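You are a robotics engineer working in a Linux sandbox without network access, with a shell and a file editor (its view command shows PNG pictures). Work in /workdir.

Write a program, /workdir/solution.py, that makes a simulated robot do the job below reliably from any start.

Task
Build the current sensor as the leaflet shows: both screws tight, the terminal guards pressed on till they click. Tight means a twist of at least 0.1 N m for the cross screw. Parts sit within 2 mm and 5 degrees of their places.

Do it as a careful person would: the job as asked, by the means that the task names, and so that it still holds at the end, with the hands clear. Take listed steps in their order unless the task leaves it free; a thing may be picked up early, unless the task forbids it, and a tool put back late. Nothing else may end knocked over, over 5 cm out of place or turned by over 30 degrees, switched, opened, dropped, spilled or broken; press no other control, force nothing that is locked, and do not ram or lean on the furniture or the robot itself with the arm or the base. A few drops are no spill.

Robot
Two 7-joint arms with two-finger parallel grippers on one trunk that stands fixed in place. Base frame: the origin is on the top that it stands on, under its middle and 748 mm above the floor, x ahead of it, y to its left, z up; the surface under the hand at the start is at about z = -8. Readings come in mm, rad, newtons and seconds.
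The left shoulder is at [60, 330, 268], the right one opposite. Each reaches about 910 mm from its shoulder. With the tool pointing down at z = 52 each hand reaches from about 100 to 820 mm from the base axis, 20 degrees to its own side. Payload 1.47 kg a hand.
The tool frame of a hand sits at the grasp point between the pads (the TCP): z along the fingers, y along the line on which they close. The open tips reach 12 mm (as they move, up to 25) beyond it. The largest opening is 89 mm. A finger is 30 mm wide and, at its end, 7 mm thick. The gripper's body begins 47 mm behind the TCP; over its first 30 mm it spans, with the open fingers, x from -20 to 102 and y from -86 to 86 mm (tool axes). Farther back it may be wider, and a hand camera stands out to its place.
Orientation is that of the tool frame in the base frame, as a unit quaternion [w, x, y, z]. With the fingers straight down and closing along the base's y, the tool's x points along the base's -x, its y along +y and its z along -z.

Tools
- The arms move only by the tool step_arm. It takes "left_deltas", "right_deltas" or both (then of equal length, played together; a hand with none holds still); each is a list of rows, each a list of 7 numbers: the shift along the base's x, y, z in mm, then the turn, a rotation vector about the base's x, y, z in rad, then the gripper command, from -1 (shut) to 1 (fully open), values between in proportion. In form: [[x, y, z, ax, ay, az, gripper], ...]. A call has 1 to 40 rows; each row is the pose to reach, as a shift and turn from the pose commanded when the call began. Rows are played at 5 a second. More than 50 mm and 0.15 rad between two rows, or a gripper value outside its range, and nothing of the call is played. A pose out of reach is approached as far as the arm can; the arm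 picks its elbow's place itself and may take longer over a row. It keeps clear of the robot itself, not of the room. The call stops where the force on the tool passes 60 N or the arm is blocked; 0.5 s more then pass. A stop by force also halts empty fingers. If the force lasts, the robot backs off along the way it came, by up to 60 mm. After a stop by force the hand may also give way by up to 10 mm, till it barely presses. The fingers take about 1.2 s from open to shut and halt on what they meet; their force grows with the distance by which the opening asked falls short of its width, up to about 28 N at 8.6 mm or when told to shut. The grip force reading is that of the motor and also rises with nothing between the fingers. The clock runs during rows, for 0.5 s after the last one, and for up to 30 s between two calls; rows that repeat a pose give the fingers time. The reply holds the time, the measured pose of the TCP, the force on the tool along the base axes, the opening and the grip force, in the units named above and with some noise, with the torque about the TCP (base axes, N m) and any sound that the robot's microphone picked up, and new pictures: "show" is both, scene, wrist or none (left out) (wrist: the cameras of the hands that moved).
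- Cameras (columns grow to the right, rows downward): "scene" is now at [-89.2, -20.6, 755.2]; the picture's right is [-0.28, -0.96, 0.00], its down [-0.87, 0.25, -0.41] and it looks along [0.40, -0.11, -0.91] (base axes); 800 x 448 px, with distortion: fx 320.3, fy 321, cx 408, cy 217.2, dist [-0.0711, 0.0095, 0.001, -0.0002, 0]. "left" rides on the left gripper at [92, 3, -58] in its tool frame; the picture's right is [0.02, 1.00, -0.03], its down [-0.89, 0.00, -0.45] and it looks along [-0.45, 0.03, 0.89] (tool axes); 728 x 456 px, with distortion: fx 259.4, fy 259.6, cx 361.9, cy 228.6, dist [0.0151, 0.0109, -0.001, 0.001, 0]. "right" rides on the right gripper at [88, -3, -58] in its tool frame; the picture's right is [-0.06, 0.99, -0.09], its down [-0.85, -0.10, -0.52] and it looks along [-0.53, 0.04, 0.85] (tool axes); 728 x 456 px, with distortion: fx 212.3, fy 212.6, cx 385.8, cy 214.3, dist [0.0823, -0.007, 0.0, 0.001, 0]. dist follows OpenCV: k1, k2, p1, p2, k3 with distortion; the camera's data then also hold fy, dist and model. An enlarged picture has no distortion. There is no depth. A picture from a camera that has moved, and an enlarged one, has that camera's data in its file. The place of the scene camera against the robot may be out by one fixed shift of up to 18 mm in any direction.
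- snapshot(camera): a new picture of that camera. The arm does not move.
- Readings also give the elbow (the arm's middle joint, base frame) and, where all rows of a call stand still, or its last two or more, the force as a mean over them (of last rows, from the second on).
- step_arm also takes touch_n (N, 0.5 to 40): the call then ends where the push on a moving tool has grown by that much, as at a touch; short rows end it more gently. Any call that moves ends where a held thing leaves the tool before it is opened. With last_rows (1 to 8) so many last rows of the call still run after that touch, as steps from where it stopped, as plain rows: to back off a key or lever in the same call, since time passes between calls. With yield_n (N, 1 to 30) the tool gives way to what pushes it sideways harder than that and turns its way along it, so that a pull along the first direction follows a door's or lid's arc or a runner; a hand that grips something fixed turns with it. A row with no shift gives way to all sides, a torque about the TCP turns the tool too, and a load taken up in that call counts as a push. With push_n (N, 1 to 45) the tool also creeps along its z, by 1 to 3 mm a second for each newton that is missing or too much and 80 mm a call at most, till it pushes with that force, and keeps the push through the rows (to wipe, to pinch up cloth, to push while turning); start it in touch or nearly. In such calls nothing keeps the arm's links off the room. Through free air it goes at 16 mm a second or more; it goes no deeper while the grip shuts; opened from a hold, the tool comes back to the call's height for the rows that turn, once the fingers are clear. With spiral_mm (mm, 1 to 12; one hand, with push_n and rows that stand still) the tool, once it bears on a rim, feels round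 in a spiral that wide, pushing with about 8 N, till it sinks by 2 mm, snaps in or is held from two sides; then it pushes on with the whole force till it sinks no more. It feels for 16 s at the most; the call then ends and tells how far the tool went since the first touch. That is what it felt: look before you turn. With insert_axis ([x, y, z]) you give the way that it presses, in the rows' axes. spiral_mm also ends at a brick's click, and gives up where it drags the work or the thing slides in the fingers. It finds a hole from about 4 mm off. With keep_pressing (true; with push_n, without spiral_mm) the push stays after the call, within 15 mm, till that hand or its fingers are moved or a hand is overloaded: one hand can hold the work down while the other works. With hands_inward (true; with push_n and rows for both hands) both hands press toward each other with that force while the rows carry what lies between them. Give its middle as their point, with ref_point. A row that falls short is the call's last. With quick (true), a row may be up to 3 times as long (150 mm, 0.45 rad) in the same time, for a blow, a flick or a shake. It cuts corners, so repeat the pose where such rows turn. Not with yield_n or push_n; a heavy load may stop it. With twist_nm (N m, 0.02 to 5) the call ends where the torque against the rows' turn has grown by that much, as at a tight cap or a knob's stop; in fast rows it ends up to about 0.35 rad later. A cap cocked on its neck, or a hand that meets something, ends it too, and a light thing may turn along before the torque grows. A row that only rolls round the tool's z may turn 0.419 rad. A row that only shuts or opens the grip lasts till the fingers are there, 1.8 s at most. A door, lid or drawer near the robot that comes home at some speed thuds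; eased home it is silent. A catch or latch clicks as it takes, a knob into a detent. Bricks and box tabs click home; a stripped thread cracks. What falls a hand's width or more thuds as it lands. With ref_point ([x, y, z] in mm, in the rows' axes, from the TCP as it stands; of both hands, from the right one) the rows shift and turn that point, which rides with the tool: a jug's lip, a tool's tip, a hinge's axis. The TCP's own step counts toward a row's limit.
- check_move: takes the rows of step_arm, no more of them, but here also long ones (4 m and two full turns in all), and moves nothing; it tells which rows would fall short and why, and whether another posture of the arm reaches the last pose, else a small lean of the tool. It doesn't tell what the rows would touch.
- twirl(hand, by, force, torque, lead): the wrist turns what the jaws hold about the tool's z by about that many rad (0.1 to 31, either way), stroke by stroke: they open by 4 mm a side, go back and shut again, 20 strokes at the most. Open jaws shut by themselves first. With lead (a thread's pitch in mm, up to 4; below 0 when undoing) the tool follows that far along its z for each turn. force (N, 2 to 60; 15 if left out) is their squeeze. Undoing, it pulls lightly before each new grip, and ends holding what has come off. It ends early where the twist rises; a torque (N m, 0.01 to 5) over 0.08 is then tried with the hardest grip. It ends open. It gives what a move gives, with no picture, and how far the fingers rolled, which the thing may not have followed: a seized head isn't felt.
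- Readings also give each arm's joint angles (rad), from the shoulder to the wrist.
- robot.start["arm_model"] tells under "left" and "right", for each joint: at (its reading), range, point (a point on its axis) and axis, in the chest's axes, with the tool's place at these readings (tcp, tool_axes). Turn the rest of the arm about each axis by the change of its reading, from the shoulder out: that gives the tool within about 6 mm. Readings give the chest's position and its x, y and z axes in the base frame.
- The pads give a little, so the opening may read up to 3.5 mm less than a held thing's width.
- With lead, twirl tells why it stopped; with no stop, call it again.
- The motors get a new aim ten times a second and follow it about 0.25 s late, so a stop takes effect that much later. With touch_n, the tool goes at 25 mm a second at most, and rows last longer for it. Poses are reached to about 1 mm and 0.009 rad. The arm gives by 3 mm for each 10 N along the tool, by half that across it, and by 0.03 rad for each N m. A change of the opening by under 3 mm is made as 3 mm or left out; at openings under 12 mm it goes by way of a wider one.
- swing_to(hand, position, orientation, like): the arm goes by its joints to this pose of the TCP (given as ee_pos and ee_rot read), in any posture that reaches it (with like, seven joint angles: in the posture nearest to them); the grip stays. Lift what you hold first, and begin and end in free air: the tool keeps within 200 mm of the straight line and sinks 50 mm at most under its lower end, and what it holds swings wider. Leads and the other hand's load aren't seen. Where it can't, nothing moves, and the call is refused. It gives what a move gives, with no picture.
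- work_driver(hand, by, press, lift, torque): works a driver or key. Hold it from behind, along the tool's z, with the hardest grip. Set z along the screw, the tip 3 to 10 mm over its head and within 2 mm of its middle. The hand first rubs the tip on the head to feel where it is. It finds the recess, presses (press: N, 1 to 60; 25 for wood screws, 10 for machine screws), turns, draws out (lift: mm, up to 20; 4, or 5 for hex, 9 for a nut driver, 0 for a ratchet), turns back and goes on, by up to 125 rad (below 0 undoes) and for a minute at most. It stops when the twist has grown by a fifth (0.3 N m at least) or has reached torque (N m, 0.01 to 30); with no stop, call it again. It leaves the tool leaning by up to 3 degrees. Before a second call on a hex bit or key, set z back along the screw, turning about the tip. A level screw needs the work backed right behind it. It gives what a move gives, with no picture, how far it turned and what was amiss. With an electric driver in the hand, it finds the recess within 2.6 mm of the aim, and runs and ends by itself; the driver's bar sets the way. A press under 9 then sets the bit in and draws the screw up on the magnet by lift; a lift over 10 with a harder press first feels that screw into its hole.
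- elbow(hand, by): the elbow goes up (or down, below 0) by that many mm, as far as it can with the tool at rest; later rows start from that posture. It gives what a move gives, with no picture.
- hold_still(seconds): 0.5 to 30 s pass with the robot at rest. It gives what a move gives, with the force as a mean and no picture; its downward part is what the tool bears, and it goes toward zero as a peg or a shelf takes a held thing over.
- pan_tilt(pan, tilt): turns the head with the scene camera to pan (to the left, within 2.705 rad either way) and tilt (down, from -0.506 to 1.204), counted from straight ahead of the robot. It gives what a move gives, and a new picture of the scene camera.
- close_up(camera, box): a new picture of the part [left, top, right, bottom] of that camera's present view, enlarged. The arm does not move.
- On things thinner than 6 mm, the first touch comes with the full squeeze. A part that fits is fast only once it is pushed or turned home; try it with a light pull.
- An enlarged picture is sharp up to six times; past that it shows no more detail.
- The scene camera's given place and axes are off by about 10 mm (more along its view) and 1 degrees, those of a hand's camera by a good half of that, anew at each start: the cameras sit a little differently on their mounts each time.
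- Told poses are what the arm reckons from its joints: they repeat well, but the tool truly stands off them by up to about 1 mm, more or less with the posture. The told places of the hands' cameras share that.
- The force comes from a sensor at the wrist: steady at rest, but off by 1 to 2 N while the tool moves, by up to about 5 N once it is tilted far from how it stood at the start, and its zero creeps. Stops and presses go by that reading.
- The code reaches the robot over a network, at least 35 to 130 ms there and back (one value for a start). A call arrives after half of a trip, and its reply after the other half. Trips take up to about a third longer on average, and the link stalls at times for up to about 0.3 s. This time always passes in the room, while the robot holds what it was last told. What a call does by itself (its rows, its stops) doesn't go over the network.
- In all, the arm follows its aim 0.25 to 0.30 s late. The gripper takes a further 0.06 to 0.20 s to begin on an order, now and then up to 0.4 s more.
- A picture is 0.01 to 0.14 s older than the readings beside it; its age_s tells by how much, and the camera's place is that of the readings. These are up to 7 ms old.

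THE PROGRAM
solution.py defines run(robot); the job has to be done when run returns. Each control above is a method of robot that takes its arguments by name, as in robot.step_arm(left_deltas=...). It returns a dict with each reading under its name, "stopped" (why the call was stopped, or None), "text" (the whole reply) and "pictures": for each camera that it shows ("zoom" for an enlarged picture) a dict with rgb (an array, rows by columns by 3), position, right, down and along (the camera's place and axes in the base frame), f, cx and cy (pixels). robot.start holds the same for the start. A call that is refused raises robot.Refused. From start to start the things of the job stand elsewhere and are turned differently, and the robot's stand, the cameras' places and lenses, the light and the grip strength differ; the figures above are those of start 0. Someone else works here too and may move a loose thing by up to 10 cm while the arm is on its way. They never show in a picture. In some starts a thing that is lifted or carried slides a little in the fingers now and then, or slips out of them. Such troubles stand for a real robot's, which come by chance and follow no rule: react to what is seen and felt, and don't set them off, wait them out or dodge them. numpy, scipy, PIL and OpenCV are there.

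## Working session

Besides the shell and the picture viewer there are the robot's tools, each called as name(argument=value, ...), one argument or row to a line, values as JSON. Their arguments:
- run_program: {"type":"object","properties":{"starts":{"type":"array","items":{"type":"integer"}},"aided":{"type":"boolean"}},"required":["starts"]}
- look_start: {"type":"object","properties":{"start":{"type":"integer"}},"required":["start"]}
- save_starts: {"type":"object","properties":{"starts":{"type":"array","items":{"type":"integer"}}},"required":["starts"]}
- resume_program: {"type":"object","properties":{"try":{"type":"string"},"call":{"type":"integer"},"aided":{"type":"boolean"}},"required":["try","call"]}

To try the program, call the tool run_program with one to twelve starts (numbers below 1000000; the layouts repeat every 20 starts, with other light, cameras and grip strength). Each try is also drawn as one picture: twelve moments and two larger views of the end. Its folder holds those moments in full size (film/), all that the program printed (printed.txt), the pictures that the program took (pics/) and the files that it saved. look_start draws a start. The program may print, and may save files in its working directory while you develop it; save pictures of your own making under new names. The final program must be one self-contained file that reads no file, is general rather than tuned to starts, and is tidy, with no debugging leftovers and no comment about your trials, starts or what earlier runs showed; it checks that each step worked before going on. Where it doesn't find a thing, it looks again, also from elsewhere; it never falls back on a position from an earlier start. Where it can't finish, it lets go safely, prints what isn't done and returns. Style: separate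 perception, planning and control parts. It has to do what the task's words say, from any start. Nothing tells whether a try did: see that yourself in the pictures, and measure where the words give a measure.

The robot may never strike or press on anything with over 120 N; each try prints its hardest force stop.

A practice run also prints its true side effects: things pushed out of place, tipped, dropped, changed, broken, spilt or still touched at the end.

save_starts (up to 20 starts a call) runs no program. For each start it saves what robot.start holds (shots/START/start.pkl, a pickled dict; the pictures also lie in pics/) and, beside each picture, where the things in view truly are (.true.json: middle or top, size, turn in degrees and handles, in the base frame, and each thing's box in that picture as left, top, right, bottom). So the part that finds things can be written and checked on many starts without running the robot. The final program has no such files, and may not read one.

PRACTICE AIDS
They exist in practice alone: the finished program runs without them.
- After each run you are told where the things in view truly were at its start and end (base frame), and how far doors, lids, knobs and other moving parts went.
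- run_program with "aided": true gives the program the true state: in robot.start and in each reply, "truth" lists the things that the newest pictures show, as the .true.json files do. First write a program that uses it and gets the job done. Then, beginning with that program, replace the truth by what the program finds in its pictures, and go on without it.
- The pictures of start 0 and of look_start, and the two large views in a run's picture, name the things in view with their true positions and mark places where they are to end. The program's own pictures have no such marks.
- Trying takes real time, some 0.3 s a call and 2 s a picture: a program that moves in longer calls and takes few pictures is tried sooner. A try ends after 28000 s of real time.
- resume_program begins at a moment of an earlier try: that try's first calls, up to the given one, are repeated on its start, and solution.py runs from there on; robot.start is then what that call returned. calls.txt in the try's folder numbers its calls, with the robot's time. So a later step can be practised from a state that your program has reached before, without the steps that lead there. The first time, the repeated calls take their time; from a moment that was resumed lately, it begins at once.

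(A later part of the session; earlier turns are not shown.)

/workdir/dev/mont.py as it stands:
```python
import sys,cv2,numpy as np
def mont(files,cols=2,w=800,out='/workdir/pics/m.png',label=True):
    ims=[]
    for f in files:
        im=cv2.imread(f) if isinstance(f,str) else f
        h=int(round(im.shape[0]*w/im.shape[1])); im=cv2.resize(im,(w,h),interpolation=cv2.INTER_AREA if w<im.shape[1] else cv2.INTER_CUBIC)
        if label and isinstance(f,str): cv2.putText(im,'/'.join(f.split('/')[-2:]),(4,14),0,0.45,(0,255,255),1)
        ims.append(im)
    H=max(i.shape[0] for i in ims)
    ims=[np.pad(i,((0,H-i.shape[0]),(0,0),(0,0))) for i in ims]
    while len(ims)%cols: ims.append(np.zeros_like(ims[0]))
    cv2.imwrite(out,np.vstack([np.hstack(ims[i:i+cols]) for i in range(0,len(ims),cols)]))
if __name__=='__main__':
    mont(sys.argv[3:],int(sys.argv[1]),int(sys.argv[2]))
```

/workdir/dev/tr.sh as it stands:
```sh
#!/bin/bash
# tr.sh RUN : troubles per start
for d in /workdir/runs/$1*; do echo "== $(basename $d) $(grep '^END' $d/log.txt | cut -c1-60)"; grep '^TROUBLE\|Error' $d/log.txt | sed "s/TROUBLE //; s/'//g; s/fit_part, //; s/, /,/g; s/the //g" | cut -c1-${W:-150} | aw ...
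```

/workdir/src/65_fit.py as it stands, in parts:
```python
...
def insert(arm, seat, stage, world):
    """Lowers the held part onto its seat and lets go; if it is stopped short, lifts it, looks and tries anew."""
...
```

run_program(
  starts=[120,121,122,123,125,146,127,129,130,132,133,144],
)

```text
start 120: the program ran to its end; ended at 1754 s after 1193 calls; force stops 0; side effects: none; picture: runs/035_start120/film.png
truly, at the start (base frame, mm): steel core middle [196.0, -176.0, 4.0], turned 89.0 degrees; copper bar middle [203.0, 149.0, 6.0], turned -62.0 degrees; sensing block middle [27.0, -190.0, -1.0], turned 158.0 degrees; steel core middle [83.0, 221.0, 4.0], turned -103.0 degrees; copper bar middle [232.0, 139.0, 6.0], turned -59.0 degrees; sensing block middle [422.0, -70.0, -1.0], turned 7.0 degrees; steel core middle [194.0, 40.0, 4.0], turned -109.0 degrees; copper bar middle [275.0, 82.0, 6.0], turned -62.0 degrees; sensing block middle [78.0, 42.0, -1.0], turned 22.0 degrees; long circuit board middle [419.0, -259.0, 12.0], turned 5.0 degrees; sensor hood middle [252.0, -440.0, 3.0], turned -79.0 degrees; cross screw middle [344.0, -319.0, -4.0], turned 178.0 degrees; terminal guard middle [227.0, -255.0, -1.0], turned 35.0 degrees; cross screw middle [228.0, -3.0, -4.0], turned -144.0 degrees; terminal guard middle [135.0, -184.0, -1.0], turned -64.0 degrees; leaflet middle [605.0, -14.0, 126.0], turned -52.0 degrees
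truly, at the end (base frame, mm): steel core middle [308.0, -59.0, 17.0], turned -52.0 degrees; copper bar middle [334.0, -93.0, 15.0], turned -52.0 degrees; sensing block middle [335.0, -93.0, 23.0], turned 128.0 degrees; steel core middle [361.0, -126.0, 17.0], turned -52.0 degrees; copper bar middle [308.0, -59.0, 15.0], turned -52.0 degrees; sensing block middle [308.0, -59.0, 23.0], turned -53.0 degrees; steel core middle [334.0, -93.0, 17.0], turned -52.0 degrees; copper bar middle [361.0, -126.0, 15.0], turned -52.0 degrees; sensing block middle [361.0, -126.0, 23.0], turned 128.0 degrees; long circuit board middle [334.0, -93.0, 41.0], turned -51.0 degrees; sensor hood middle [334.0, -92.0, 29.0], turned -52.0 degrees; cross screw middle [290.0, -37.0, 36.0], turned -151.0 degrees; terminal guard middle [302.0, -119.0, 23.0], turned -52.0 degrees; cross screw middle [379.0, -149.0, 36.0], turned 67.0 degrees; terminal guard middle [368.0, -66.0, 23.0], turned 128.0 degrees; capacitor middle [352.0, 351.0, 14.0], turned -73.0 degrees
The current sensor is built.

start 121: the program ran to its end; ended at 1638 s after 1106 calls; force stops 0; side effects: none; picture: runs/035_start121/film.png
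truly, at the start (base frame, mm): steel core middle [255.0, -200.0, 9.0], turned -18.0 degrees; copper bar middle [309.0, 196.0, -1.0], turned -106.0 degrees; sensing block middle [300.0, 267.0, 4.0], turned 15.0 degrees; steel core middle [138.0, 239.0, 9.0], turned -112.0 degrees; copper bar middle [418.0, 136.0, 11.0], turned -76.0 degrees; sensing block middle [183.0, -6.0, 4.0], turned 21.0 degrees; steel core middle [261.0, 76.0, 9.0], turned 94.0 degrees; copper bar middle [344.0, 84.0, 6.0], turned -82.0 degrees; sensing block middle [511.0, 211.0, 4.0], turned -127.0 degrees; long circuit board middle [197.0, -366.0, 7.0], turned 99.0 degrees; sensor hood middle [435.0, -381.0, 8.0], turned -114.0 degrees; cross screw middle [263.0, -127.0, 1.0], turned -140.0 degrees; terminal guard middle [87.0, -180.0, 4.0], turned 97.0 degrees; cross screw middle [367.0, 53.0, 1.0], turned 85.0 degrees; terminal guard middle [270.0, -357.0, 4.0], turned -106.0 degrees; leaflet middle [658.0, -46.0, 133.0], turned -88.0 degrees
truly, at the end (base frame, mm): steel core middle [354.0, -96.0, 23.0], turned 93.0 degrees; copper bar middle [355.0, -140.0, 20.0], turned 93.0 degrees; sensing block middle [356.0, -140.0, 29.0], turned 93.0 degrees; copper bar middle [351.0, -52.0, 20.0], turned -87.0 degrees; steel core middle [352.0, -52.0, 23.0], turned -87.0 degrees; copper bar middle [353.0, -96.0, 20.0], turned -87.0 degrees; sensing block middle [352.0, -52.0, 29.0], turned -87.0 degrees; long circuit board middle [353.0, -96.0, 46.0], turned -87.0 degrees; sensor hood middle [353.0, -96.0, 35.0], turned -87.0 degrees; cross screw middle [357.0, -169.0, 42.0], turned -42.0 degrees; terminal guard middle [310.0, -98.0, 29.0], turned -88.0 degrees; cross screw middle [350.0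, -23.0, 42.0], turned -19.0 degrees; terminal guard middle [397.0, -94.0, 29.0], turned -87.0 degrees; heat sink middle [584.0, 459.0, 11.0], turned -88.0 degrees; current sensor base middle [354.0, -96.0, 24.0], turned -87.0 degrees; parts bin middle [618.0, 458.0, 32.0], turned -90.0 degrees
The current sensor is built.

start 122: the program ran to its end; ended at 1745 s after 1083 calls; force stops 0; side effects: none; picture: runs/035_start122/film.png
truly, at the start (base frame, mm): copper bar middle [443.0, 450.0, -5.0], turned -94.0 degrees; sensing block middle [340.0, 495.0, 0.0], turned 25.0 degrees; steel core middle [125.0, 232.0, 4.0], turned 132.0 degrees; copper bar middle [397.0, 378.0, 7.0], turned -83.0 degrees; sensing block middle [268.0, 313.0, 0.0], turned -120.0 degrees; steel core middle [298.0, 394.0, 4.0], turned -28.0 degrees; copper bar middle [354.0, 304.0, -5.0], turned -104.0 degrees; sensing block middle [221.0, 216.0, 0.0], turned 36.0 degrees; long circuit board middle [169.0, -113.0, 2.0], turned -25.0 degrees; sensor hood middle [382.0, -135.0, 3.0], turned -83.0 degrees; cross screw middle [221.0, 262.0, -3.0], turned -23.0 degrees; terminal guard middle [191.0, -84.0, -1.0], turned -17.0 degrees; cross screw middle [485.0, 226.0, -3.0], turned -51.0 degrees; terminal guard middle [116.0, 154.0, -1.0], turned -79.0 degrees; leaflet middle [627.0, 61.0, 131.0], turned -91.0 degrees; current sensor base middle [326.0, 141.0, 19.0], turned -92.0 degrees
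truly, at the end (base frame, mm): steel core middle [325.0, 102.0, 18.0], turned 88.0 degrees; copper bar middle [329.0, 186.0, 15.0], turned -92.0 degrees; sensing block middle [329.0, 186.0, 23.0], turned 89.0 degrees; steel core middle [329.0, 186.0, 18.0], turned -92.0 degrees; copper bar middle [327.0, 144.0, 15.0], turned -92.0 degrees; sensing block middle [325.0, 103.0, 23.0], turned 88.0 degrees; steel core middle [327.0, 144.0, 18.0], turned -92.0 degrees; copper bar middle [325.0, 102.0, 15.0], turned -92.0 degrees; sensing block middle [327.0, 144.0, 23.0], turned 88.0 degrees; long circuit board middle [327.0, 144.0, 40.0], turned -92.0 degrees; sensor hood middle [327.0, 144.0, 29.0], turned -92.0 degrees; cross screw middle [325.0, 75.0, 36.0], turned -73.0 degrees; terminal guard middle [368.0, 142.0, 23.0], turned 88.0 degrees; cross screw middle [329.0, 213.0, 36.0], turned 144.0 degrees; terminal guard middle [286.0, 145.0, 23.0], turned -92.0 degrees; capacitor middle [564.0, 457.0, 15.0], turned -90.0 degrees
The current sensor is built.

start 123: the program ran to its end; ended at 1835 s after 1721 calls; force stops 0; side effects: none; picture: runs/035_start123/film.png
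truly, at the start (base frame, mm): steel core middle [224.0, 324.0, 3.0], turned -85.0 degrees; copper bar middle [477.0, 418.0, -6.0], turned -99.0 degrees; sensing block middle [280.0, 465.0, -1.0], turned -70.0 degrees; steel core middle [311.0, 366.0, 3.0], turned -64.0 degrees; copper bar middle [420.0, 331.0, 6.0], turned -107.0 degrees; sensing block middle [377.0, 446.0, -1.0], turned -67.0 degrees; steel core middle [164.0, -93.0, 3.0], turned -24.0 degrees; copper bar middle [409.0, 281.0, 6.0], turned -92.0 degrees; sensing block middle [257.0, 29.0, -1.0], turned -2.0 degrees; long circuit board middle [329.0, -91.0, 10.0], turned -61.0 degrees; sensor hood middle [453.0, -253.0, 3.0], turned 72.0 degrees; cross screw middle [261.0, 362.0, -4.0], turned 147.0 degrees; terminal guard middle [103.0, -188.0, -1.0], turned 142.0 degrees; cross screw middle [135.0, 209.0, -4.0], turned 42.0 degrees; terminal guard middle [147.0, 59.0, -1.0], turned -62.0 degrees; cross screwdriver middle [449.0, 20.0, 6.0], turned -109.0 degrees
truly, at the end (base frame, mm): copper bar middle [351.0, 146.0, 14.0], turned 92.0 degrees; sensing block middle [353.0, 63.0, 23.0], turned 92.0 degrees; steel core middle [351.0, 146.0, 17.0], turned 91.0 degrees; copper bar middle [353.0, 63.0, 14.0], turned -89.0 degrees; sensing block middle [351.0, 146.0, 23.0], turned 92.0 degrees; copper bar middle [352.0, 104.0, 14.0], turned -89.0 degrees; sensing block middle [352.0, 104.0, 23.0], turned 92.0 degrees; long circuit board middle [352.0, 104.0, 40.0], turned -89.0 degrees; sensor hood middle [352.0, 104.0, 29.0], turned -89.0 degrees; cross screw middle [320.0, 280.0, -4.0], turned -137.0 degrees; terminal guard middle [103.0, -188.0, -1.0], turned 142.0 degrees; cross screw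 middle [135.0, 209.0, -4.0], turned 42.0 degrees; terminal guard middle [147.0, 59.0, -1.0], turned -62.0 degrees; capacitor middle [608.0, 445.0, 14.0], turned -101.0 degrees; current sensor base middle [352.0, 104.0, 19.0], turned -89.0 degrees; capacitor middle [619.0, 487.0, 14.0], turned -104.0 degrees
Gave up because the screw does not go in. Not done: screw 1, screw 2, tightening the screws, putting the screwdriver back, terminal guard 1, terminal guard 2, centring the sensor in the fixture.

start 125: the program ran to its end; ended at 1345 s after 993 calls; force stops 0; side effects: none; picture: runs/035_start125/film.png
truly, at the start (base frame, mm): steel core middle [256.0, 194.0, 6.0], turned -11.0 degrees; copper bar middle [420.0, 322.0, -4.0], turned -86.0 degrees; sensing block middle [204.0, 252.0, 2.0], turned -116.0 degrees; steel core middle [216.0, 47.0, 6.0], turned 77.0 degrees; copper bar middle [404.0, 238.0, 8.0], turned -82.0 degrees; sensing block middle [189.0, 119.0, 2.0], turned 143.0 degrees; steel core middle [403.0, 139.0, 6.0], turned -71.0 degrees; copper bar middle [370.0, 187.0, 8.0], turned -91.0 degrees; sensing block middle [141.0, -18.0, 2.0], turned -17.0 degrees; long circuit board middle [72.0, -199.0, 4.0], turned 99.0 degrees; sensor hood middle [479.0, -203.0, 6.0], turned 89.0 degrees; cross screw middle [265.0, 122.0, -1.0], turned -133.0 degrees; terminal guard middle [168.0, -177.0, 1.0], turned 112.0 degrees; cross screw middle [308.0, 138.0, -2.0], turned -153.0 degrees; terminal guard middle [249.0, -299.0, 1.0], turned -16.0 degrees; current sensor base middle [348.0, 1.0, 22.0], turned -84.0 degrees
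truly, at the end (base frame, mm): steel core middle [347.0, 2.0, 20.0], turned -84.0 degrees; copper bar middle [343.0, 46.0, 17.0], turned -84.0 degrees; sensing block middle [352.0, -42.0, 26.0], turned -84.0 degrees; steel core middle [342.0, 46.0, 20.0], turned -84.0 degrees; copper bar middle [352.0, -42.0, 17.0], turned 96.0 degrees; steel core middle [352.0, -42.0, 20.0], turned 96.0 degrees; copper bar middle [348.0, 2.0, 17.0], turned -84.0 degrees; long circuit board middle [348.0, 2.0, 44.0], turned -84.0 degrees; sensor hood middle [348.0, 2.0, 32.0], turned -84.0 degrees; cross screw middle [355.0, -71.0, 40.0], turned -54.0 degrees; terminal guard middle [304.0, -3.0, 26.0], turned -84.0 degrees; cross screw middle [340.0, 75.0, 40.0], turned -22.0 degrees; terminal guard middle [391.0, 7.0, 26.0], turned 96.0 degrees; capacitor middle [597.0, 407.0, 17.0], turned -95.0 degrees; capacitor middle [593.0, 362.0, 17.0], turned -92.0 degrees; heat sink middle [581.0, 539.0, 9.0], turned -80.0 degrees
The current sensor is built.

start 146: the program ran to its end; ended at 1754 s after 1228 calls; force stops 0; side effects: none; picture: runs/035_start146/film.png
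truly, at the start (base frame, mm): steel core middle [237.0, 307.0, 8.0], turned -156.0 degrees; copper bar middle [288.0, 406.0, -2.0], turned -123.0 degrees; sensing block middle [434.0, 545.0, 3.0], turned 150.0 degrees; steel core middle [277.0, 196.0, 8.0], turned -108.0 degrees; copper bar middle [473.0, 445.0, 6.0], turned -95.0 degrees; sensing block middle [229.0, 66.0, 3.0], turned -94.0 degrees; steel core middle [172.0, 195.0, 8.0], turned -93.0 degrees; copper bar middle [409.0, 394.0, 10.0], turned -101.0 degrees; sensing block middle [276.0, 512.0, 3.0], turned 139.0 degrees; long circuit board middle [308.0, -123.0, 6.0], turned 132.0 degrees; sensor hood middle [531.0, -106.0, 7.0], turned -165.0 degrees; cross screw middle [88.0, 480.0, 0.0], turned 117.0 degrees; terminal guard middle [111.0, 113.0, 3.0], turned 16.0 degrees; terminal guard middle [117.0, -80.0, 3.0], turned 152.0 degrees; cross screwdriver middle [479.0, 99.0, 11.0], turned -90.0 degrees; leaflet middle [648.0, 187.0, 132.0], turned -94.0 degrees
truly, at the end (base frame, mm): copper bar middle [356.0, 180.0, 19.0], turned 92.0 degrees; copper bar middle [358.0, 137.0, 19.0], turned -88.0 degrees; copper bar middle [355.0, 222.0, 19.0], turned 92.0 degrees; long circuit board middle [356.0, 180.0, 44.0], turned -88.0 degrees; sensor hood middle [356.0, 180.0, 33.0], turned -88.0 degrees; cross screw middle [359.0, 109.0, 40.0], turned 19.0 degrees; terminal guard middle [398.0, 181.0, 27.0], turned 92.0 degrees; cross screw middle [354.0, 250.0, 40.0], turned -165.0 degrees; terminal guard middle [315.0, 178.0, 27.0], turned 92.0 degrees; current sensor base middle [356.0, 180.0, 23.0], turned -88.0 degrees; capacitor middle [571.0, 500.0, 18.0], turned -104.0 degrees; capacitor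 middle [583.0, 541.0, 18.0], turned -107.0 degrees; capacitor middle [614.0, 489.0, 18.0], turned -105.0 degrees; parts bin middle [619.0, 509.0, 29.0], turned -105.0 degrees
The current sensor is built.

start 127: the program ran to its end; ended at 2286 s after 1597 calls; force stops 0; side effects: none; picture: runs/035_start127/film.png
truly, at the start (base frame, mm): steel core middle [218.0, 159.0, 9.0], turned -135.0 degrees; copper bar middle [371.0, 374.0, 0.0], turned -59.0 degrees; sensing block middle [255.0, 359.0, 5.0], turned -176.0 degrees; steel core middle [466.0, 177.0, 9.0], turned 130.0 degrees; copper bar middle [344.0, 284.0, 7.0], turned -106.0 degrees; sensing block middle [103.0, 36.0, 5.0], turned -134.0 degrees; steel core middle [158.0, 196.0, 9.0], turned -9.0 degrees; copper bar middle [371.0, 225.0, 11.0], turned -104.0 degrees; sensing block middle [217.0, -18.0, 5.0], turned 67.0 degrees; long circuit board middle [242.0, -266.0, 8.0], turned 75.0 degrees; sensor hood middle [473.0, -171.0, 9.0], turned 97.0 degrees; cross screw middle [275.0, -112.0, 2.0], turned -143.0 degrees; terminal guard middle [171.0, -59.0, 5.0], turned -60.0 degrees; cross screw middle [158.0, 55.0, 2.0], turned 138.0 degrees; terminal guard middle [376.0, -124.0, 5.0], turned 117.0 degrees; current sensor base middle [334.0, 51.0, 25.0], turned -90.0 degrees
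truly, at the end (base frame, mm): steel core middle [333.0, 8.0, 23.0], turned 90.0 degrees; copper bar middle [333.0, 96.0, 20.0], turned -90.0 degrees; sensing block middle [333.0, 96.0, 29.0], turned 90.0 degrees; steel core middle [333.0, 96.0, 23.0], turned -90.0 degrees; copper bar middle [333.0, 9.0, 20.0], turned 90.0 degrees; copper bar middle [333.0, 52.0, 20.0], turned 90.0 degrees; sensing block middle [333.0, 52.0, 29.0], turned -90.0 degrees; long circuit board middle [333.0, 52.0, 47.0], turned -90.0 degrees; sensor hood middle [333.0, 53.0, 35.0], turned -90.0 degrees; cross screw middle [333.0, -21.0, 43.0], turned 145.0 degrees; terminal guard middle [290.0, 52.0, 29.0], turned -90.0 degrees; cross screw middle [333.0, 125.0, 43.0], turned -125.0 degrees; terminal guard middle [376.0, 52.0, 29.0], turned 90.0 degrees; capacitor middle [575.0, 400.0, 20.0], turned -87.0 degrees; capacitor middle [578.0, 354.0, 20.0], turned -84.0 degrees; capacitor middle [618.0, 406.0, 20.0], turned -84.0 degrees
The current sensor is built.

start 129: the program ran to its end; ended at 1531 s after 1034 calls; force stops 0; side effects: none; picture: runs/035_start129/film.png
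truly, at the start (base frame, mm): steel core middle [298.0, 234.0, 10.0], turned -73.0 degrees; copper bar middle [308.0, 368.0, 1.0], turned -89.0 degrees; sensing block middle [198.0, 369.0, 6.0], turned 144.0 degrees; steel core middle [428.0, 419.0, 10.0], turned 142.0 degrees; copper bar middle [370.0, 304.0, 13.0], turned -88.0 degrees; sensing block middle [88.0, 122.0, 6.0], turned -179.0 degrees; steel core middle [213.0, -17.0, 10.0], turned 46.0 degrees; copper bar middle [366.0, 263.0, 13.0], turned -79.0 degrees; sensing block middle [9.0, 190.0, 6.0], turned -94.0 degrees; long circuit board middle [209.0, -265.0, 8.0], turned -165.0 degrees; sensor hood middle [469.0, -199.0, 10.0], turned 6.0 degrees; cross screw middle [221.0, 170.0, 3.0], turned 56.0 degrees; terminal guard middle [172.0, -151.0, 6.0], turned -165.0 degrees; terminal guard middle [141.0, -64.0, 6.0], turned 111.0 degrees; cross screwdriver middle [447.0, 68.0, 13.0], turned -58.0 degrees; current sensor base middle [316.0, 65.0, 25.0], turned -86.0 degrees
truly, at the end (base frame, mm): steel core middle [316.0, 66.0, 24.0], turned -87.0 degrees; copper bar middle [313.0, 107.0, 21.0], turned -87.0 degrees; steel core middle [318.0, 24.0, 24.0], turned -87.0 degrees; copper bar middle [318.0, 24.0, 21.0], turned 94.0 degrees; steel core middle [313.0, 107.0, 24.0], turned -86.0 degrees; copper bar middle [316.0, 66.0, 21.0], turned -87.0 degrees; long circuit board middle [316.0, 66.0, 46.0], turned -87.0 degrees; sensor hood middle [316.0, 66.0, 35.0], turned -86.0 degrees; cross screw middle [320.0, -3.0, 42.0], turned -156.0 degrees; terminal guard middle [356.0, 68.0, 30.0], turned 93.0 degrees; cross screw middle [312.0, 134.0, 42.0], turned 162.0 degrees; terminal guard middle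 [275.0, 63.0, 30.0], turned 93.0 degrees; capacitor middle [539.0, 447.0, 22.0], turned -83.0 degrees; capacitor middle [544.0, 406.0, 22.0], turned -80.0 degrees; capacitor middle [587.0, 457.0, 22.0], turned -80.0 degrees; capacitor middle [593.0, 414.0, 22.0], turned -81.0 degrees
The current sensor is built.

start 130: the program ran to its end; ended at 2166 s after 2032 calls; force stops 0; side effects: none; picture: runs/035_start130/film.png
truly, at the start (base frame, mm): steel core middle [75.0, 131.0, 4.0], turned 58.0 degrees; copper bar middle [354.0, 328.0, 7.0], turned -89.0 degrees; sensing block middle [-5.0, 102.0, 0.0], turned -121.0 degrees; steel core middle [309.0, 262.0, 4.0], turned 106.0 degrees; copper bar middle [380.0, 291.0, 7.0], turned -100.0 degrees; sensing block middle [166.0, 405.0, 0.0], turned 103.0 degrees; steel core middle [174.0, 208.0, 4.0], turned -175.0 degrees; copper bar middle [360.0, 220.0, 7.0], turned -84.0 degrees; sensing block middle [167.0, 157.0, 0.0], turned 27.0 degrees; long circuit board middle [246.0, -328.0, 3.0], turned 35.0 degrees; sensor hood middle [122.0, -147.0, 4.0], turned -14.0 degrees; cross screw middle [241.0, 77.0, -3.0], turned 142.0 degrees; terminal guard middle [116.0, 18.0, 0.0], turned 132.0 degrees; cross screw middle [211.0, 127.0, -3.0], turned 147.0 degrees; terminal guard middle [365.0, -214.0, 0.0], turned -103.0 degrees; leaflet middle [614.0, 96.0, 129.0], turned -86.0 degrees
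truly, at the end (base frame, mm): copper bar middle [323.0, 85.0, 15.0], turned -87.0 degrees; copper bar middle [327.0, -5.0, 15.0], turned 93.0 degrees; copper bar middle [325.0, 40.0, 15.0], turned -87.0 degrees; long circuit board middle [325.0, 40.0, 43.0], turned -87.0 degrees; sensor hood middle [326.0, 39.0, 31.0], turned -87.0 degrees; cross screw middle [241.0, 77.0, -3.0], turned 142.0 degrees; terminal guard middle [116.0, 18.0, 0.0], turned 132.0 degrees; cross screw middle [322.0, 114.0, 38.0], turned -25.0 degrees; terminal guard middle [365.0, -214.0, 0.0], turned -103.0 degrees; capacitor middle [586.0, 395.0, 15.0], turned -87.0 degrees; capacitor middle [586.0, 439.0, 15.0], turned -91.0 degrees; heat sink middle [552.0, 579.0, 7.0], turned -95.0 degrees; capacitor middle [630.0, 397.0, 15.0], turned -89.0 degrees; capacitor middle [630.0, 442.0, 15.0], turned -87.0 degrees; parts bin middle [582.0, 575.0, 28.0], turned -96.0 degrees; parts bin middle [629.0, 418.0, 28.0], turned -89.0 degrees
Gave up because the screw is not where it seemed to be. Not done: screw 2, tightening the screws, putting the screwdriver back, terminal guard 1, terminal guard 2, centring the sensor in the fixture.

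start 132: the program ran to its end; ended at 1700 s after 1605 calls; force stops 0; side effects: none; picture: runs/035_start132/film.png
truly, at the start (base frame, mm): steel core middle [506.0, 211.0, 10.0], turned -53.0 degrees; copper bar middle [504.0, 368.0, 9.0], turned -112.0 degrees; sensing block middle [227.0, 176.0, 6.0], turned 122.0 degrees; steel core middle [268.0, 297.0, 10.0], turned 157.0 degrees; copper bar middle [457.0, 295.0, 13.0], turned -89.0 degrees; sensing block middle [160.0, 136.0, 6.0], turned 141.0 degrees; steel core middle [417.0, 464.0, 10.0], turned -114.0 degrees; copper bar middle [411.0, 248.0, 1.0], turned -103.0 degrees; sensing block middle [251.0, -46.0, 6.0], turned -95.0 degrees; long circuit board middle [173.0, -168.0, 9.0], turned 42.0 degrees; sensor hood middle [415.0, -268.0, 10.0], turned 104.0 degrees; cross screw middle [276.0, 179.0, 3.0], turned 176.0 degrees; terminal guard middle [97.0, 8.0, 5.0], turned 110.0 degrees; cross screw middle [399.0, -106.0, 3.0], turned -83.0 degrees; terminal guard middle [285.0, -159.0, 5.0], turned 100.0 degrees; cross screwdriver middle [498.0, 81.0, 13.0], turned -91.0 degrees
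truly, at the end (base frame, mm): copper bar middle [374.0, 136.0, 21.0], turned 87.0 degrees; copper bar middle [370.0, 52.0, 21.0], turned 87.0 degrees; copper bar middle [372.0, 94.0, 21.0], turned -93.0 degrees; long circuit board middle [372.0, 94.0, 47.0], turned -93.0 degrees; sensor hood middle [373.0, 95.0, 36.0], turned -93.0 degrees; cross screw middle [335.0, 209.0, 6.0], turned 118.0 degrees; terminal guard middle [97.0, 8.0, 5.0], turned 110.0 degrees; cross screw middle [376.0, 164.0, 43.0], turned -178.0 degrees; terminal guard middle [285.0, -159.0, 5.0], turned 100.0 degrees; capacitor middle [619.0, 453.0, 21.0], turned -88.0 degrees; capacitor middle [620.0, 495.0, 21.0], turned -91.0 degrees; current sensor base middle [372.0, 94.0, 26.0], turned -93.0 degrees
Gave up because no camera gets near the screw. Not done: screw 2, tightening the screws, putting the screwdriver back, terminal guard 1, terminal guard 2, centring the sensor in the fixture.

start 133: the program ran to its end; ended at 2250 s after 1927 calls; force stops 0; side effects: cs board is still touched; picture: runs/035_start133/film.png
truly, at the start (base frame, mm): steel core middle [269.0, 9.0, 8.0], turned -77.0 degrees; copper bar middle [454.0, 264.0, -2.0], turned -84.0 degrees; sensing block middle [294.0, 71.0, 3.0], turned 45.0 degrees; steel core middle [294.0, 125.0, 8.0], turned -6.0 degrees; copper bar middle [426.0, 190.0, 10.0], turned -78.0 degrees; sensing block middle [315.0, 185.0, 3.0], turned -45.0 degrees; steel core middle [105.0, 233.0, 8.0], turned -115.0 degrees; copper bar middle [379.0, 109.0, 7.0], turned -57.0 degrees; sensing block middle [225.0, 20.0, 3.0], turned -26.0 degrees; long circuit board middle [184.0, -203.0, 13.0], turned 13.0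 degrees; sensor hood middle [478.0, -299.0, 7.0], turned -25.0 degrees; cross screw middle [302.0, -125.0, 0.0], turned 2.0 degrees; terminal guard middle [120.0, -202.0, 4.0], turned -25.0 degrees; cross screw middle [164.0, -70.0, 0.0], turned 161.0 degrees; terminal guard middle [246.0, -327.0, 3.0], turned 163.0 degrees; current sensor base middle [379.0, -62.0, 23.0], turned -84.0 degrees
truly, at the end (base frame, mm): steel core middle [374.0, -18.0, 22.0], turned 97.0 degrees; copper bar middle [385.0, -105.0, 19.0], turned 96.0 degrees; sensing block middle [384.0, -106.0, 28.0], turned 96.0 degrees; steel core middle [379.0, -62.0, 22.0], turned -83.0 degrees; copper bar middle [374.0, -18.0, 19.0], turned -83.0 degrees; sensing block middle [380.0, -62.0, 28.0], turned -84.0 degrees; steel core middle [384.0, -106.0, 22.0], turned 96.0 degrees; copper bar middle [379.0, -62.0, 19.0], turned -83.0 degrees; sensing block middle [374.0, -17.0, 28.0], turned 97.0 degrees; long circuit board middle [377.0, -63.0, 60.0], turned -84.0 degrees; sensor hood middle [478.0, -299.0, 7.0], turned -25.0 degrees; cross screw middle [329.0, 116.0, 0.0], turned -23.0 degrees; terminal guard middle [389.0, 0.0, 50.0], turned -122.0 degrees; cross screw middle [164.0, -70.0, 0.0], turned 161.0 degrees; terminal guard middle [246.0, -327.0, 3.0], turned 163.0 degrees; current sensor base middle [379.0, -62.0, 23.0], turned -83.0 degrees
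CRASHED

start 144: the program ran to its end; ended at 2393 s after 2074 calls; force stops 0; side effects: none; picture: runs/035_start144/film.png
truly, at the start (base frame, mm): steel core middle [246.0, -89.0, 5.0], turned -21.0 degrees; copper bar middle [520.0, 245.0, -5.0], turned -98.0 degrees; sensing block middle [143.0, -114.0, 0.0], turned 162.0 degrees; steel core middle [278.0, 60.0, 5.0], turned -30.0 degrees; copper bar middle [347.0, 208.0, -5.0], turned -115.0 degrees; sensing block middle [404.0, 316.0, 0.0], turned -165.0 degrees; steel core middle [192.0, -102.0, 5.0], turned 32.0 degrees; copper bar middle [425.0, 124.0, 7.0], turned -75.0 degrees; sensing block middle [461.0, 61.0, 0.0], turned -81.0 degrees; long circuit board middle [23.0, -161.0, 3.0], turned 107.0 degrees; sensor hood middle [499.0, -375.0, 5.0], turned -98.0 degrees; cross screw middle [272.0, -200.0, -3.0], turned -156.0 degrees; terminal guard middle [150.0, -263.0, 0.0], turned -79.0 degrees; cross screw middle [317.0, 97.0, -3.0], turned -20.0 degrees; terminal guard middle [366.0, -182.0, 0.0], turned -12.0 degrees; leaflet middle [631.0, -56.0, 120.0], turned -97.0 degrees
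truly, at the end (base frame, mm): copper bar middle [358.0, -94.0, 16.0], turned 84.0 degrees; copper bar middle [367.0, -6.0, 16.0], turned 84.0 degrees; copper bar middle [363.0, -50.0, 16.0], turned -96.0 degrees; long circuit board middle [362.0, -50.0, 43.0], turned -95.0 degrees; sensor hood middle [499.0, -375.0, 5.0], turned -98.0 degrees; cross screw middle [272.0, -200.0, -3.0], turned -156.0 degrees; terminal guard middle [150.0, -263.0, 0.0], turned -79.0 degrees; cross screw middle [318.0, 98.0, -3.0], turned 24.0 degrees; terminal guard middle [321.0, 219.0, 0.0], turned -12.0 degrees; current sensor base middle [363.0, -50.0, 21.0], turned -96.0 degrees; cross screwdriver middle [485.0, -155.0, 8.0], turned -93.0 degrees; leaflet middle [631.0, -56.0, 120.0], turned -97.0 degrees
CRASHED
```

```bash
cd /workdir; rm -rf runs/035*/pics; W=130 dev/tr.sh 035
```

```text
== 035_start120 END real 3086 cpu 330 left []
  Lost(core has been moved) [fetch,take] call 142
  Unreachable(left arm finds no way to [ 82. 221.  98.]) [fetch,take,travel] call 218
== 035_start121 END real 3050 cpu 258 left []
== 035_start122 END real 3523 cpu 315 left []
  Unreachable(left arm finds no way to [124. 232.  98.]) [fetch,take,travel] call 128
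== 035_start123 END real 3459 cpu 386 left ['screw 1', 'screw 2', 'tightenin
  Lost(sensing block has been moved) [fetch,take] call 397
  Trouble(screw does not go in) [put_in,insert] call 697 786 880 972 1064 1160 1253 1346 1442 1532 1624 1712
== 035_start125 END real 2366 cpu 213 left []
== 035_start127 END real 4197 cpu 418 left []
  Lost(bar has slipped out of fingers) [put_in,insert,travel,pass_through,play,check_load] call 320
  Trouble(screw does not go in) [put_in,insert] call 767
  Trouble(a screw does not get tight) [tighten_screws,drive] call 1117
  Lost(terminal guard has slipped out of fingers) [put_in,insert,travel,pass_through,play,check_load] call 1390
  Lost(terminal guard has slipped out of fingers) [fetch,make_way,lay_down,travel,pass_through,play,check_load] call 1449
== 035_start129 END real 2569 cpu 285 left []
  Lost(core has been moved) [fetch,take] call 86
  Lost(bar has slipped out of fingers) [fetch,take,move,play,check_load] call 301
  Unreachable(right arm finds no way to [  9. 191.  94.]) [fetch,take,travel] call 466
== 035_start130 END real 3774 cpu 690 left ['screw 2', 'tightening the screw
  Trouble(screw does not go in) [put_in,insert] call 691
  Lost(screw lies where no hand gets at it) [fetch] call 835
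  Lost(screw is not where it seemed to be) [fetch,make_way,make_sure_of] call 880 1015
  Lost(screw is not where it seemed to be) [fetch,take,make_sure_of] call 1050
  Lost(screw is not where it seemed to be) [fetch,make_way,make_sure_of] call 1236 1370
  Trouble(no screw is to be seen) [fetch,locate] call 1505
  Lost(screw lies where no hand gets at it) [fetch] call 1600
  Lost(screw is not where it seemed to be) [fetch,make_way,make_sure_of] call 1647
  Lost(screw lies where no hand gets at it) [fetch] call 1840
  Lost(screw is not where it seemed to be) [fetch,make_way,make_sure_of] call 1886 2030
== 035_start132 END real 3185 cpu 421 left ['screw 2', 'tightening the screw
  Lost(bar has slipped out of fingers) [fetch,take,move,play,check_load] call 225
  Lost(screw has slipped out of fingers) [put_in,insert,travel,pass_through,play,check_load] call 619
  Trouble(screw does not go in) [put_in,insert] call 755 843 929 1016 1100
  Lost(screw has slipped out of fingers) [put_in,insert,travel,pass_through,play,check_load] call 1129
  Lost(screw lies where no hand gets at it) [fetch] call 1324
  Lost(screw is not where it seemed to be) [fetch,make_way,make_sure_of] call 1430 1546
  Unreachable(no camera gets near screw) [fetch,make_way,hover] call 1604 1604 1604 1604 1604 1604 1604 1604 1604
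== 035_start133 END real 4203 cpu 1005 left ['board 1', 'hood 1', 'screw 1',
  Lost(board is not where it seemed to be) [fetch,take,make_sure_of] call 556 621
  Trouble(no board is to be seen) [fetch,locate] call 807 993 1181 1366
  Lost(board is not where it seemed to be) [fetch,make_way,make_sure_of] call 1583
  Trouble(board does not go in) [put_in,insert] call 1692 1778 1871
  TimeoutError: real time
== 035_start144 END real 4214 cpu 1161 left ['hood 1', 'screw 1', 'screw 2',
  Lost(bar has slipped out of fingers) [put_in,insert,travel,pass_through,play,check_load] call 266
  Lost(hood is not where it seemed to be) [fetch,make_way,make_sure_of] call 743
  Trouble(no hood is to be seen) [fetch,locate] call 929 1101 1270 1442 1612 1781 1957
  TimeoutError: real time
== 035_start146 END real 3195 cpu 353 left []
  Lost(screw is not where it seemed to be) [fetch,make_way,make_sure_of] call 629 655
  Lost(screw is not where it seemed to be) [fetch,take,make_sure_of] call 681
  Lost(screw is not where it seemed to be) [fetch,make_way,make_sure_of] call 751
```

```bash
cd /workdir; cat dev/cl.py; W=150 python3 dev/cl.py 035_start123 605 660 "close_up|check_move|1x\[ 0.  0.  0.  0." | cut -c1-170
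```

```text
# cl.py RUN a b [exclude regex] : log between two calls
import re,sys,glob,os
L=open(glob.glob(f'/workdir/runs/{sys.argv[1]}*')[0]+'/log.txt').read().split('\n'); a,b=map(int,sys.argv[2:4]); n=0
for l in L:
    m=re.match(r'  #(\d+) ',l)
    if m: n=int(m[1])
    if a<=n<=b and not re.search(r'close_up|snapshot|every row is in|1x\[[ 0.-]{22,}[-\d. ]{4,6}\] ->'+('|'+sys.argv[4] if len(sys.argv)>4 else ''),l):
        l=re.sub(' +',' ',l).replace('[ ','[').replace(' ]',']').replace('. ',' ').replace('step_arm ','').replace('_deltas=',' ').replace('np.float64','').replace('array','')
        l=re.sub(r' M\[[^]]*\]','',l); l=re.sub(r' t\d+\.\d','',l); l=re.sub(r'stopped in row (\d+) \(\w+ hand\)',r'STOP\1',l).replace('-0 ','0 ')
        print(l[:int(os.environ.get('W',170))])
slid? 0.703732997814609 0.7642100327064044
held 0.7 [0.06 -0.29 -0.03] [-1 -3 1.] at [0.65 -0.28 32.58]
 #606 left 2x[0 0 0 0 0 0 0.3] -> [350.7, 109.5, 51.5] F[-0.1, 0.2, -0.2] g57.6 
 #607 left 6x[0 0 60 0 0 0 0.3] -> [350.8, 110.3, 111.2] F[-0.3, 0.1, -0.7] g57.6 
base 0.72 [-0.08 -0.72 -0.33] -3
seated 0.88 [-0.07 0.06 0.59] [0 0 -0.]
===== screw call 610 real 1288
plans [None, ('left', 6.2, [263.0, 362.0, -4.0])] cpu 186
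 #611 left 2x[0 0 0 0 0 0 -0.54] -> [350.8, 110.2, 110.9] F[-0.1, 0.2, -0.5] g19.6 
 #612 left 2x[0 0 50 0 0 0 -0.54] -> [351.3, 110.2, 161.2] F[0.3, 0.0, -0.2] g19.6 
 #613 swing_to hand=left position=[278.88 366.3 103.01] like=[0.66 -1.12 -0.96 2.97 -0.91 1.22 0.76] -> [278.3, 366.5, 103.4] F[0.0, 0.1, -0.3] g19.6 
 #615 left 1x[1 0 -25 0 0 0 -0.54] -> [279.7, 366.2, 78.0] F[-0.1, -0.1, -0.3] g19.6 
 #618 left 1x[11 -44 5 0 0 0 -0.54] -> [290.7, 321.9, 83.1] F[-0.2, 0.2, -0.4] g19.6 
 #621 left 2x[-22 87 0 0 0 0 -0.54] -> [269.5, 408.7, 83.2] F[-0.1, 0.1, -0.4] g19.6 
anyhow (0.78, (2.32), ([265 , 362.17, -2.7]), 76) (0.78, (2.27), ([265 , 362.17, -2.69]), 76)
look screw 0.78 [265 362.17 -2.7] [-1.52 -1.07 -0.03] 76 views 3
plan left 6.2 hold [-16.48 0 17.37] [0.97 0 -0.25] open 10 to [350 179.75 44.73] [0 0 1.] 18
 #624 left 1x[0 0 25 0 0 0 -0.54] -> [268.5, 408.9, 108.2] F[-0.4, 0.2, -0.5] g19.6 
 #625 swing_to hand=left position=[277.38 365.18 102.58] like=[0.7 -1.18 -1 2.97 -0.95 1.27 0.79] -> [277.0, 364.9, 102.8] F[-0.4, 0.1, -0.2] g19.6 [0
 #627 left 2x[0 0 -50 0 0 0 -0.54] -> [277.3, 365.1, 52.3] F[-0.1, 0.1, 0.1] g19.6 
check 0.84 [-0.03 0.09 0.]
 #630 left 1x[0 0 -19 0 0 -0.01 -0.54] touch_n=5.0 -> [277.3, 365.6, 34.3] F[-0.5, 0.2, -0.2] g19.6 
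 #631 left 1x[0 0 -11 0 0 0 -0.54] touch_n=5.0 -> [277.3, 365.2, 22.5] F[-0.1, 0.2, -0.3] g19.6 
 #632 left 1x[0 0 -3 0 0 0 -0.54] touch_n=5.0 -> [277.3, 365.5, 19.8] F[-0.3, 0.3, -0.4] g19.6 
 #633 left 1x[0 0 -2 0 0 0 -0.54] touch_n=5.0 -> [277.2, 365.5, 17.8] F[-0.2, 0.1, -0.3] g19.6 
at grasp [0.16 -0.26 -0.22]
 #634 left 2x[0 0 0 0 0 0 -1.] -> [277.2, 365.5, 17.7] F[-0.2, 0.1, -0.3] g9.9 
 #635 left 4x[0 0 30 0 0 0 -1.] -> [277.0, 365.1, 47.9] F[-0.3, 0.0, -0.7] g9.9 
 #637 left 33x[73 -202 44 1.12 -0.87 1.14 -1.] -> [350.2, 163.2, 91.8] F[0.3, -1.0, 0.0] g9.9 
held 0.95 [-0.22 0.44 -0.33] [0 -2 -32.] at [-12.87 0.44 20.07]
base 0.7 [0.67 -0.55 0.05] 3
 #641 left 1x[0 0 -10 0 0.03 0 -1.] touch_n=5.0 -> [350.7, 163.3, 81.0] F[0.7, -0.7, 0.0] g9.9 
 #642 left 1x[0 0 -7 0 0 0 -1.] touch_n=5.0 -> [349.8, 163.1, 74.6] F[0.7, -0.2, 0.0] g9.9 
held 0.96 [0.11 -0.15 0.14] [0 2 9.] at [-12.76 0.29 20.21]
base 0.72 [-0.42 0.26 0.07] 0
 #646 left 1x[1 0 -4 0 0 0 -1.] touch_n=3.0 -> [351.2, 162.9, 72.7] F[0.5, -0.2, 0.0] g9.9 STOP1: TOUCH
crept [-0.81 0.14 -10.48]
 #647 left 1x[0 0 4 0 0 0 -1.] -> [351.1, 163.0, 76.5] F[0.8, -0.3, 0.2] g9.9 
held 0.96 [-0.12 0.02 -0.19] [0 -1 -1.] at [-12.89 0.3 20.02]
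base 0.81 [0.57 -0.27 0.13] -1
 #651 left 1x[0 0 -5 0 0 0 -1.] touch_n=3.0 -> [351.4, 163.3, 72.0] F[0.7, -0.3, 1.8] g9.9 
 #652 left 1x[0 0 -3 0.01 0 0 -1.] touch_n=3.0 -> [350.9, 162.9, 72.0] F[0.1, 0.1, 2.1] g9.9 STOP1: TOUCH
crept [0.08 0.07 -9.59]
 #653 left 1x[0 0 4 0 0 0 -1.] -> [350.5, 163.1, 75.4] F[0.6, -0.4, 0.1] g9.9 
held 0.96 [0.13 0.21 0.16] [0 2 -17.] at [-12.75 0.51 20.19]
base 0.8 [-0.15 -0.07 0.14] -1
 #657 left 1x[0 -1 -4 0 0.01 0 -1.] touch_n=3.0 -> [350.9, 162.7, 71.7] F[0.5, 0.3, 1.8] g9.9 
 #658 left 1x[0 -1 -3 0.01 0 -0.01 -1.] touch_n=3.0 -> [351.0, 162.3, 71.7] F[0.6, -0.6, 1.1] g9.9 STOP1: TOUCH
crept [-0.11 0.43 -9.21]
 #659 left 1x[0 0 4 0 0 0 -1.] -> [351.0, 162.7, 76.2] F[0.7, -0.5, 0.0] g9.9 
```

```bash
cd /workdir; grep "#64[2367] \|#65[1238] " runs/035_start123/log.txt | cut -c1-200; python3 dev/show.py 035_start123:base650,held649
```

```text
  #642 t810.1 step_arm left_deltas=1x[ 0. -0. -7.  0.  0.  0. -1.] touch_n=5.0 -> [349.8, 163.1, 74.6] F[0.7, -0.2, 0.0] M[0.01, 0.03, 0.11] g9.9  
  #643 t811.0 step_arm left_deltas=1x[ 0.  0.  0.  0.  0.  0. -1.] -> [349.7, 163.2, 74.5] F[0.8, -0.3, 0.1] M[0.01, 0.03, 0.11] g9.9  
  #646 t812.5 step_arm left_deltas=1x[ 1. -0. -4.  0. -0.  0. -1.] touch_n=3.0 -> [351.2, 162.9, 72.7] F[0.5, -0.2, 0.0] M[0.02, 0.03, 0.07] g9.9  stopped in row 1 (left hand): TOUCH
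  #647 t813.4 step_arm left_deltas=1x[ 0.  0.  4.  0.  0.  0. -1.] -> [351.1, 163.0, 76.5] F[0.8, -0.3, 0.2] M[0.0, 0.03, 0.11] g9.9  
  #651 t815.5 step_arm left_deltas=1x[-0. -0. -5.  0. -0.  0. -1.] touch_n=3.0 -> [351.4, 163.3, 72.0] F[0.7, -0.3, 1.8] M[-0.13, -0.01, 0.09] g9.9  
  #652 t816.6 step_arm left_deltas=1x[-0.   -0.   -3.    0.01 -0.    0.   -1.  ] touch_n=3.0 -> [350.9, 162.9, 72.0] F[0.1, 0.1, 2.1] M[-0.16, 0.0, 0.05] g9.9  stopped in row 1 (left hand): TOUCH
  #653 t817.4 step_arm left_deltas=1x[ 0.  0.  4.  0.  0.  0. -1.] -> [350.5, 163.1, 75.4] F[0.6, -0.4, 0.1] M[0.01, 0.02, 0.07] g9.9  
  #658 t820.7 step_arm left_deltas=1x[ 0.   -1.   -3.    0.01  0.   -0.01 -1.  ] touch_n=3.0 -> [351.0, 162.3, 71.7] F[0.6, -0.6, 1.1] M[-0.08, 0.02, 0.09] g9.9  stopped in row 1 (left hand): TOUCH
```

View /workdir/pics/m.png

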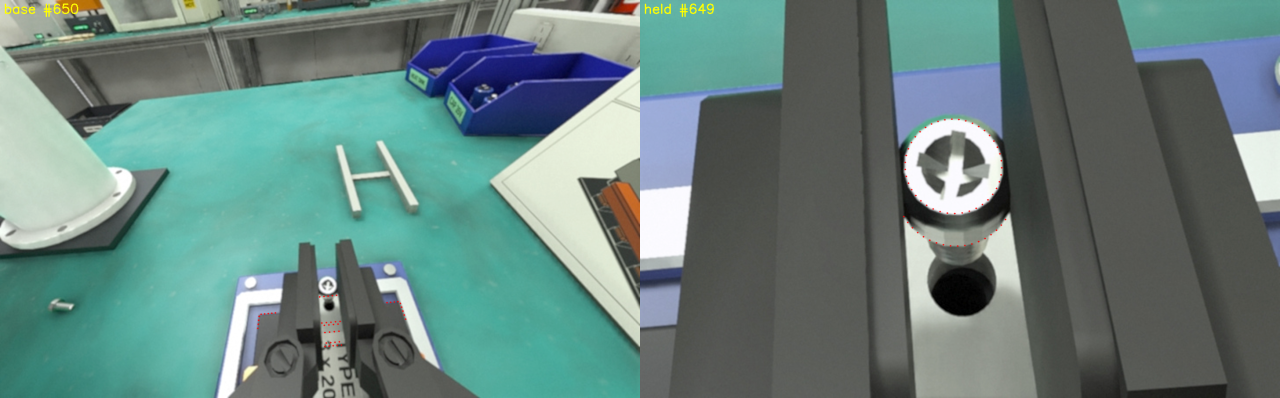

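```bash
cd /workdir; ls runs/035_start123/film; python3 - <<'E'
import cv2,glob,sys
sys.path.insert(0,'dev')
from mont import mont
F=sorted(glob.glob('runs/035_start123/film/*.png')); ims=[cv2.imread(f) for f in F[5:11]]; print(ims[0].shape); mont(ims,3,520)
E
```

```text
00_0s.png
01_41s.png
02_102s.png
03_168s.png
04_271s.png
05_424s.png
06_660s.png
07_813s.png
08_1009s.png
09_1240s.png
10_1535s.png
11_1835s.png
(400, 640, 3)
```

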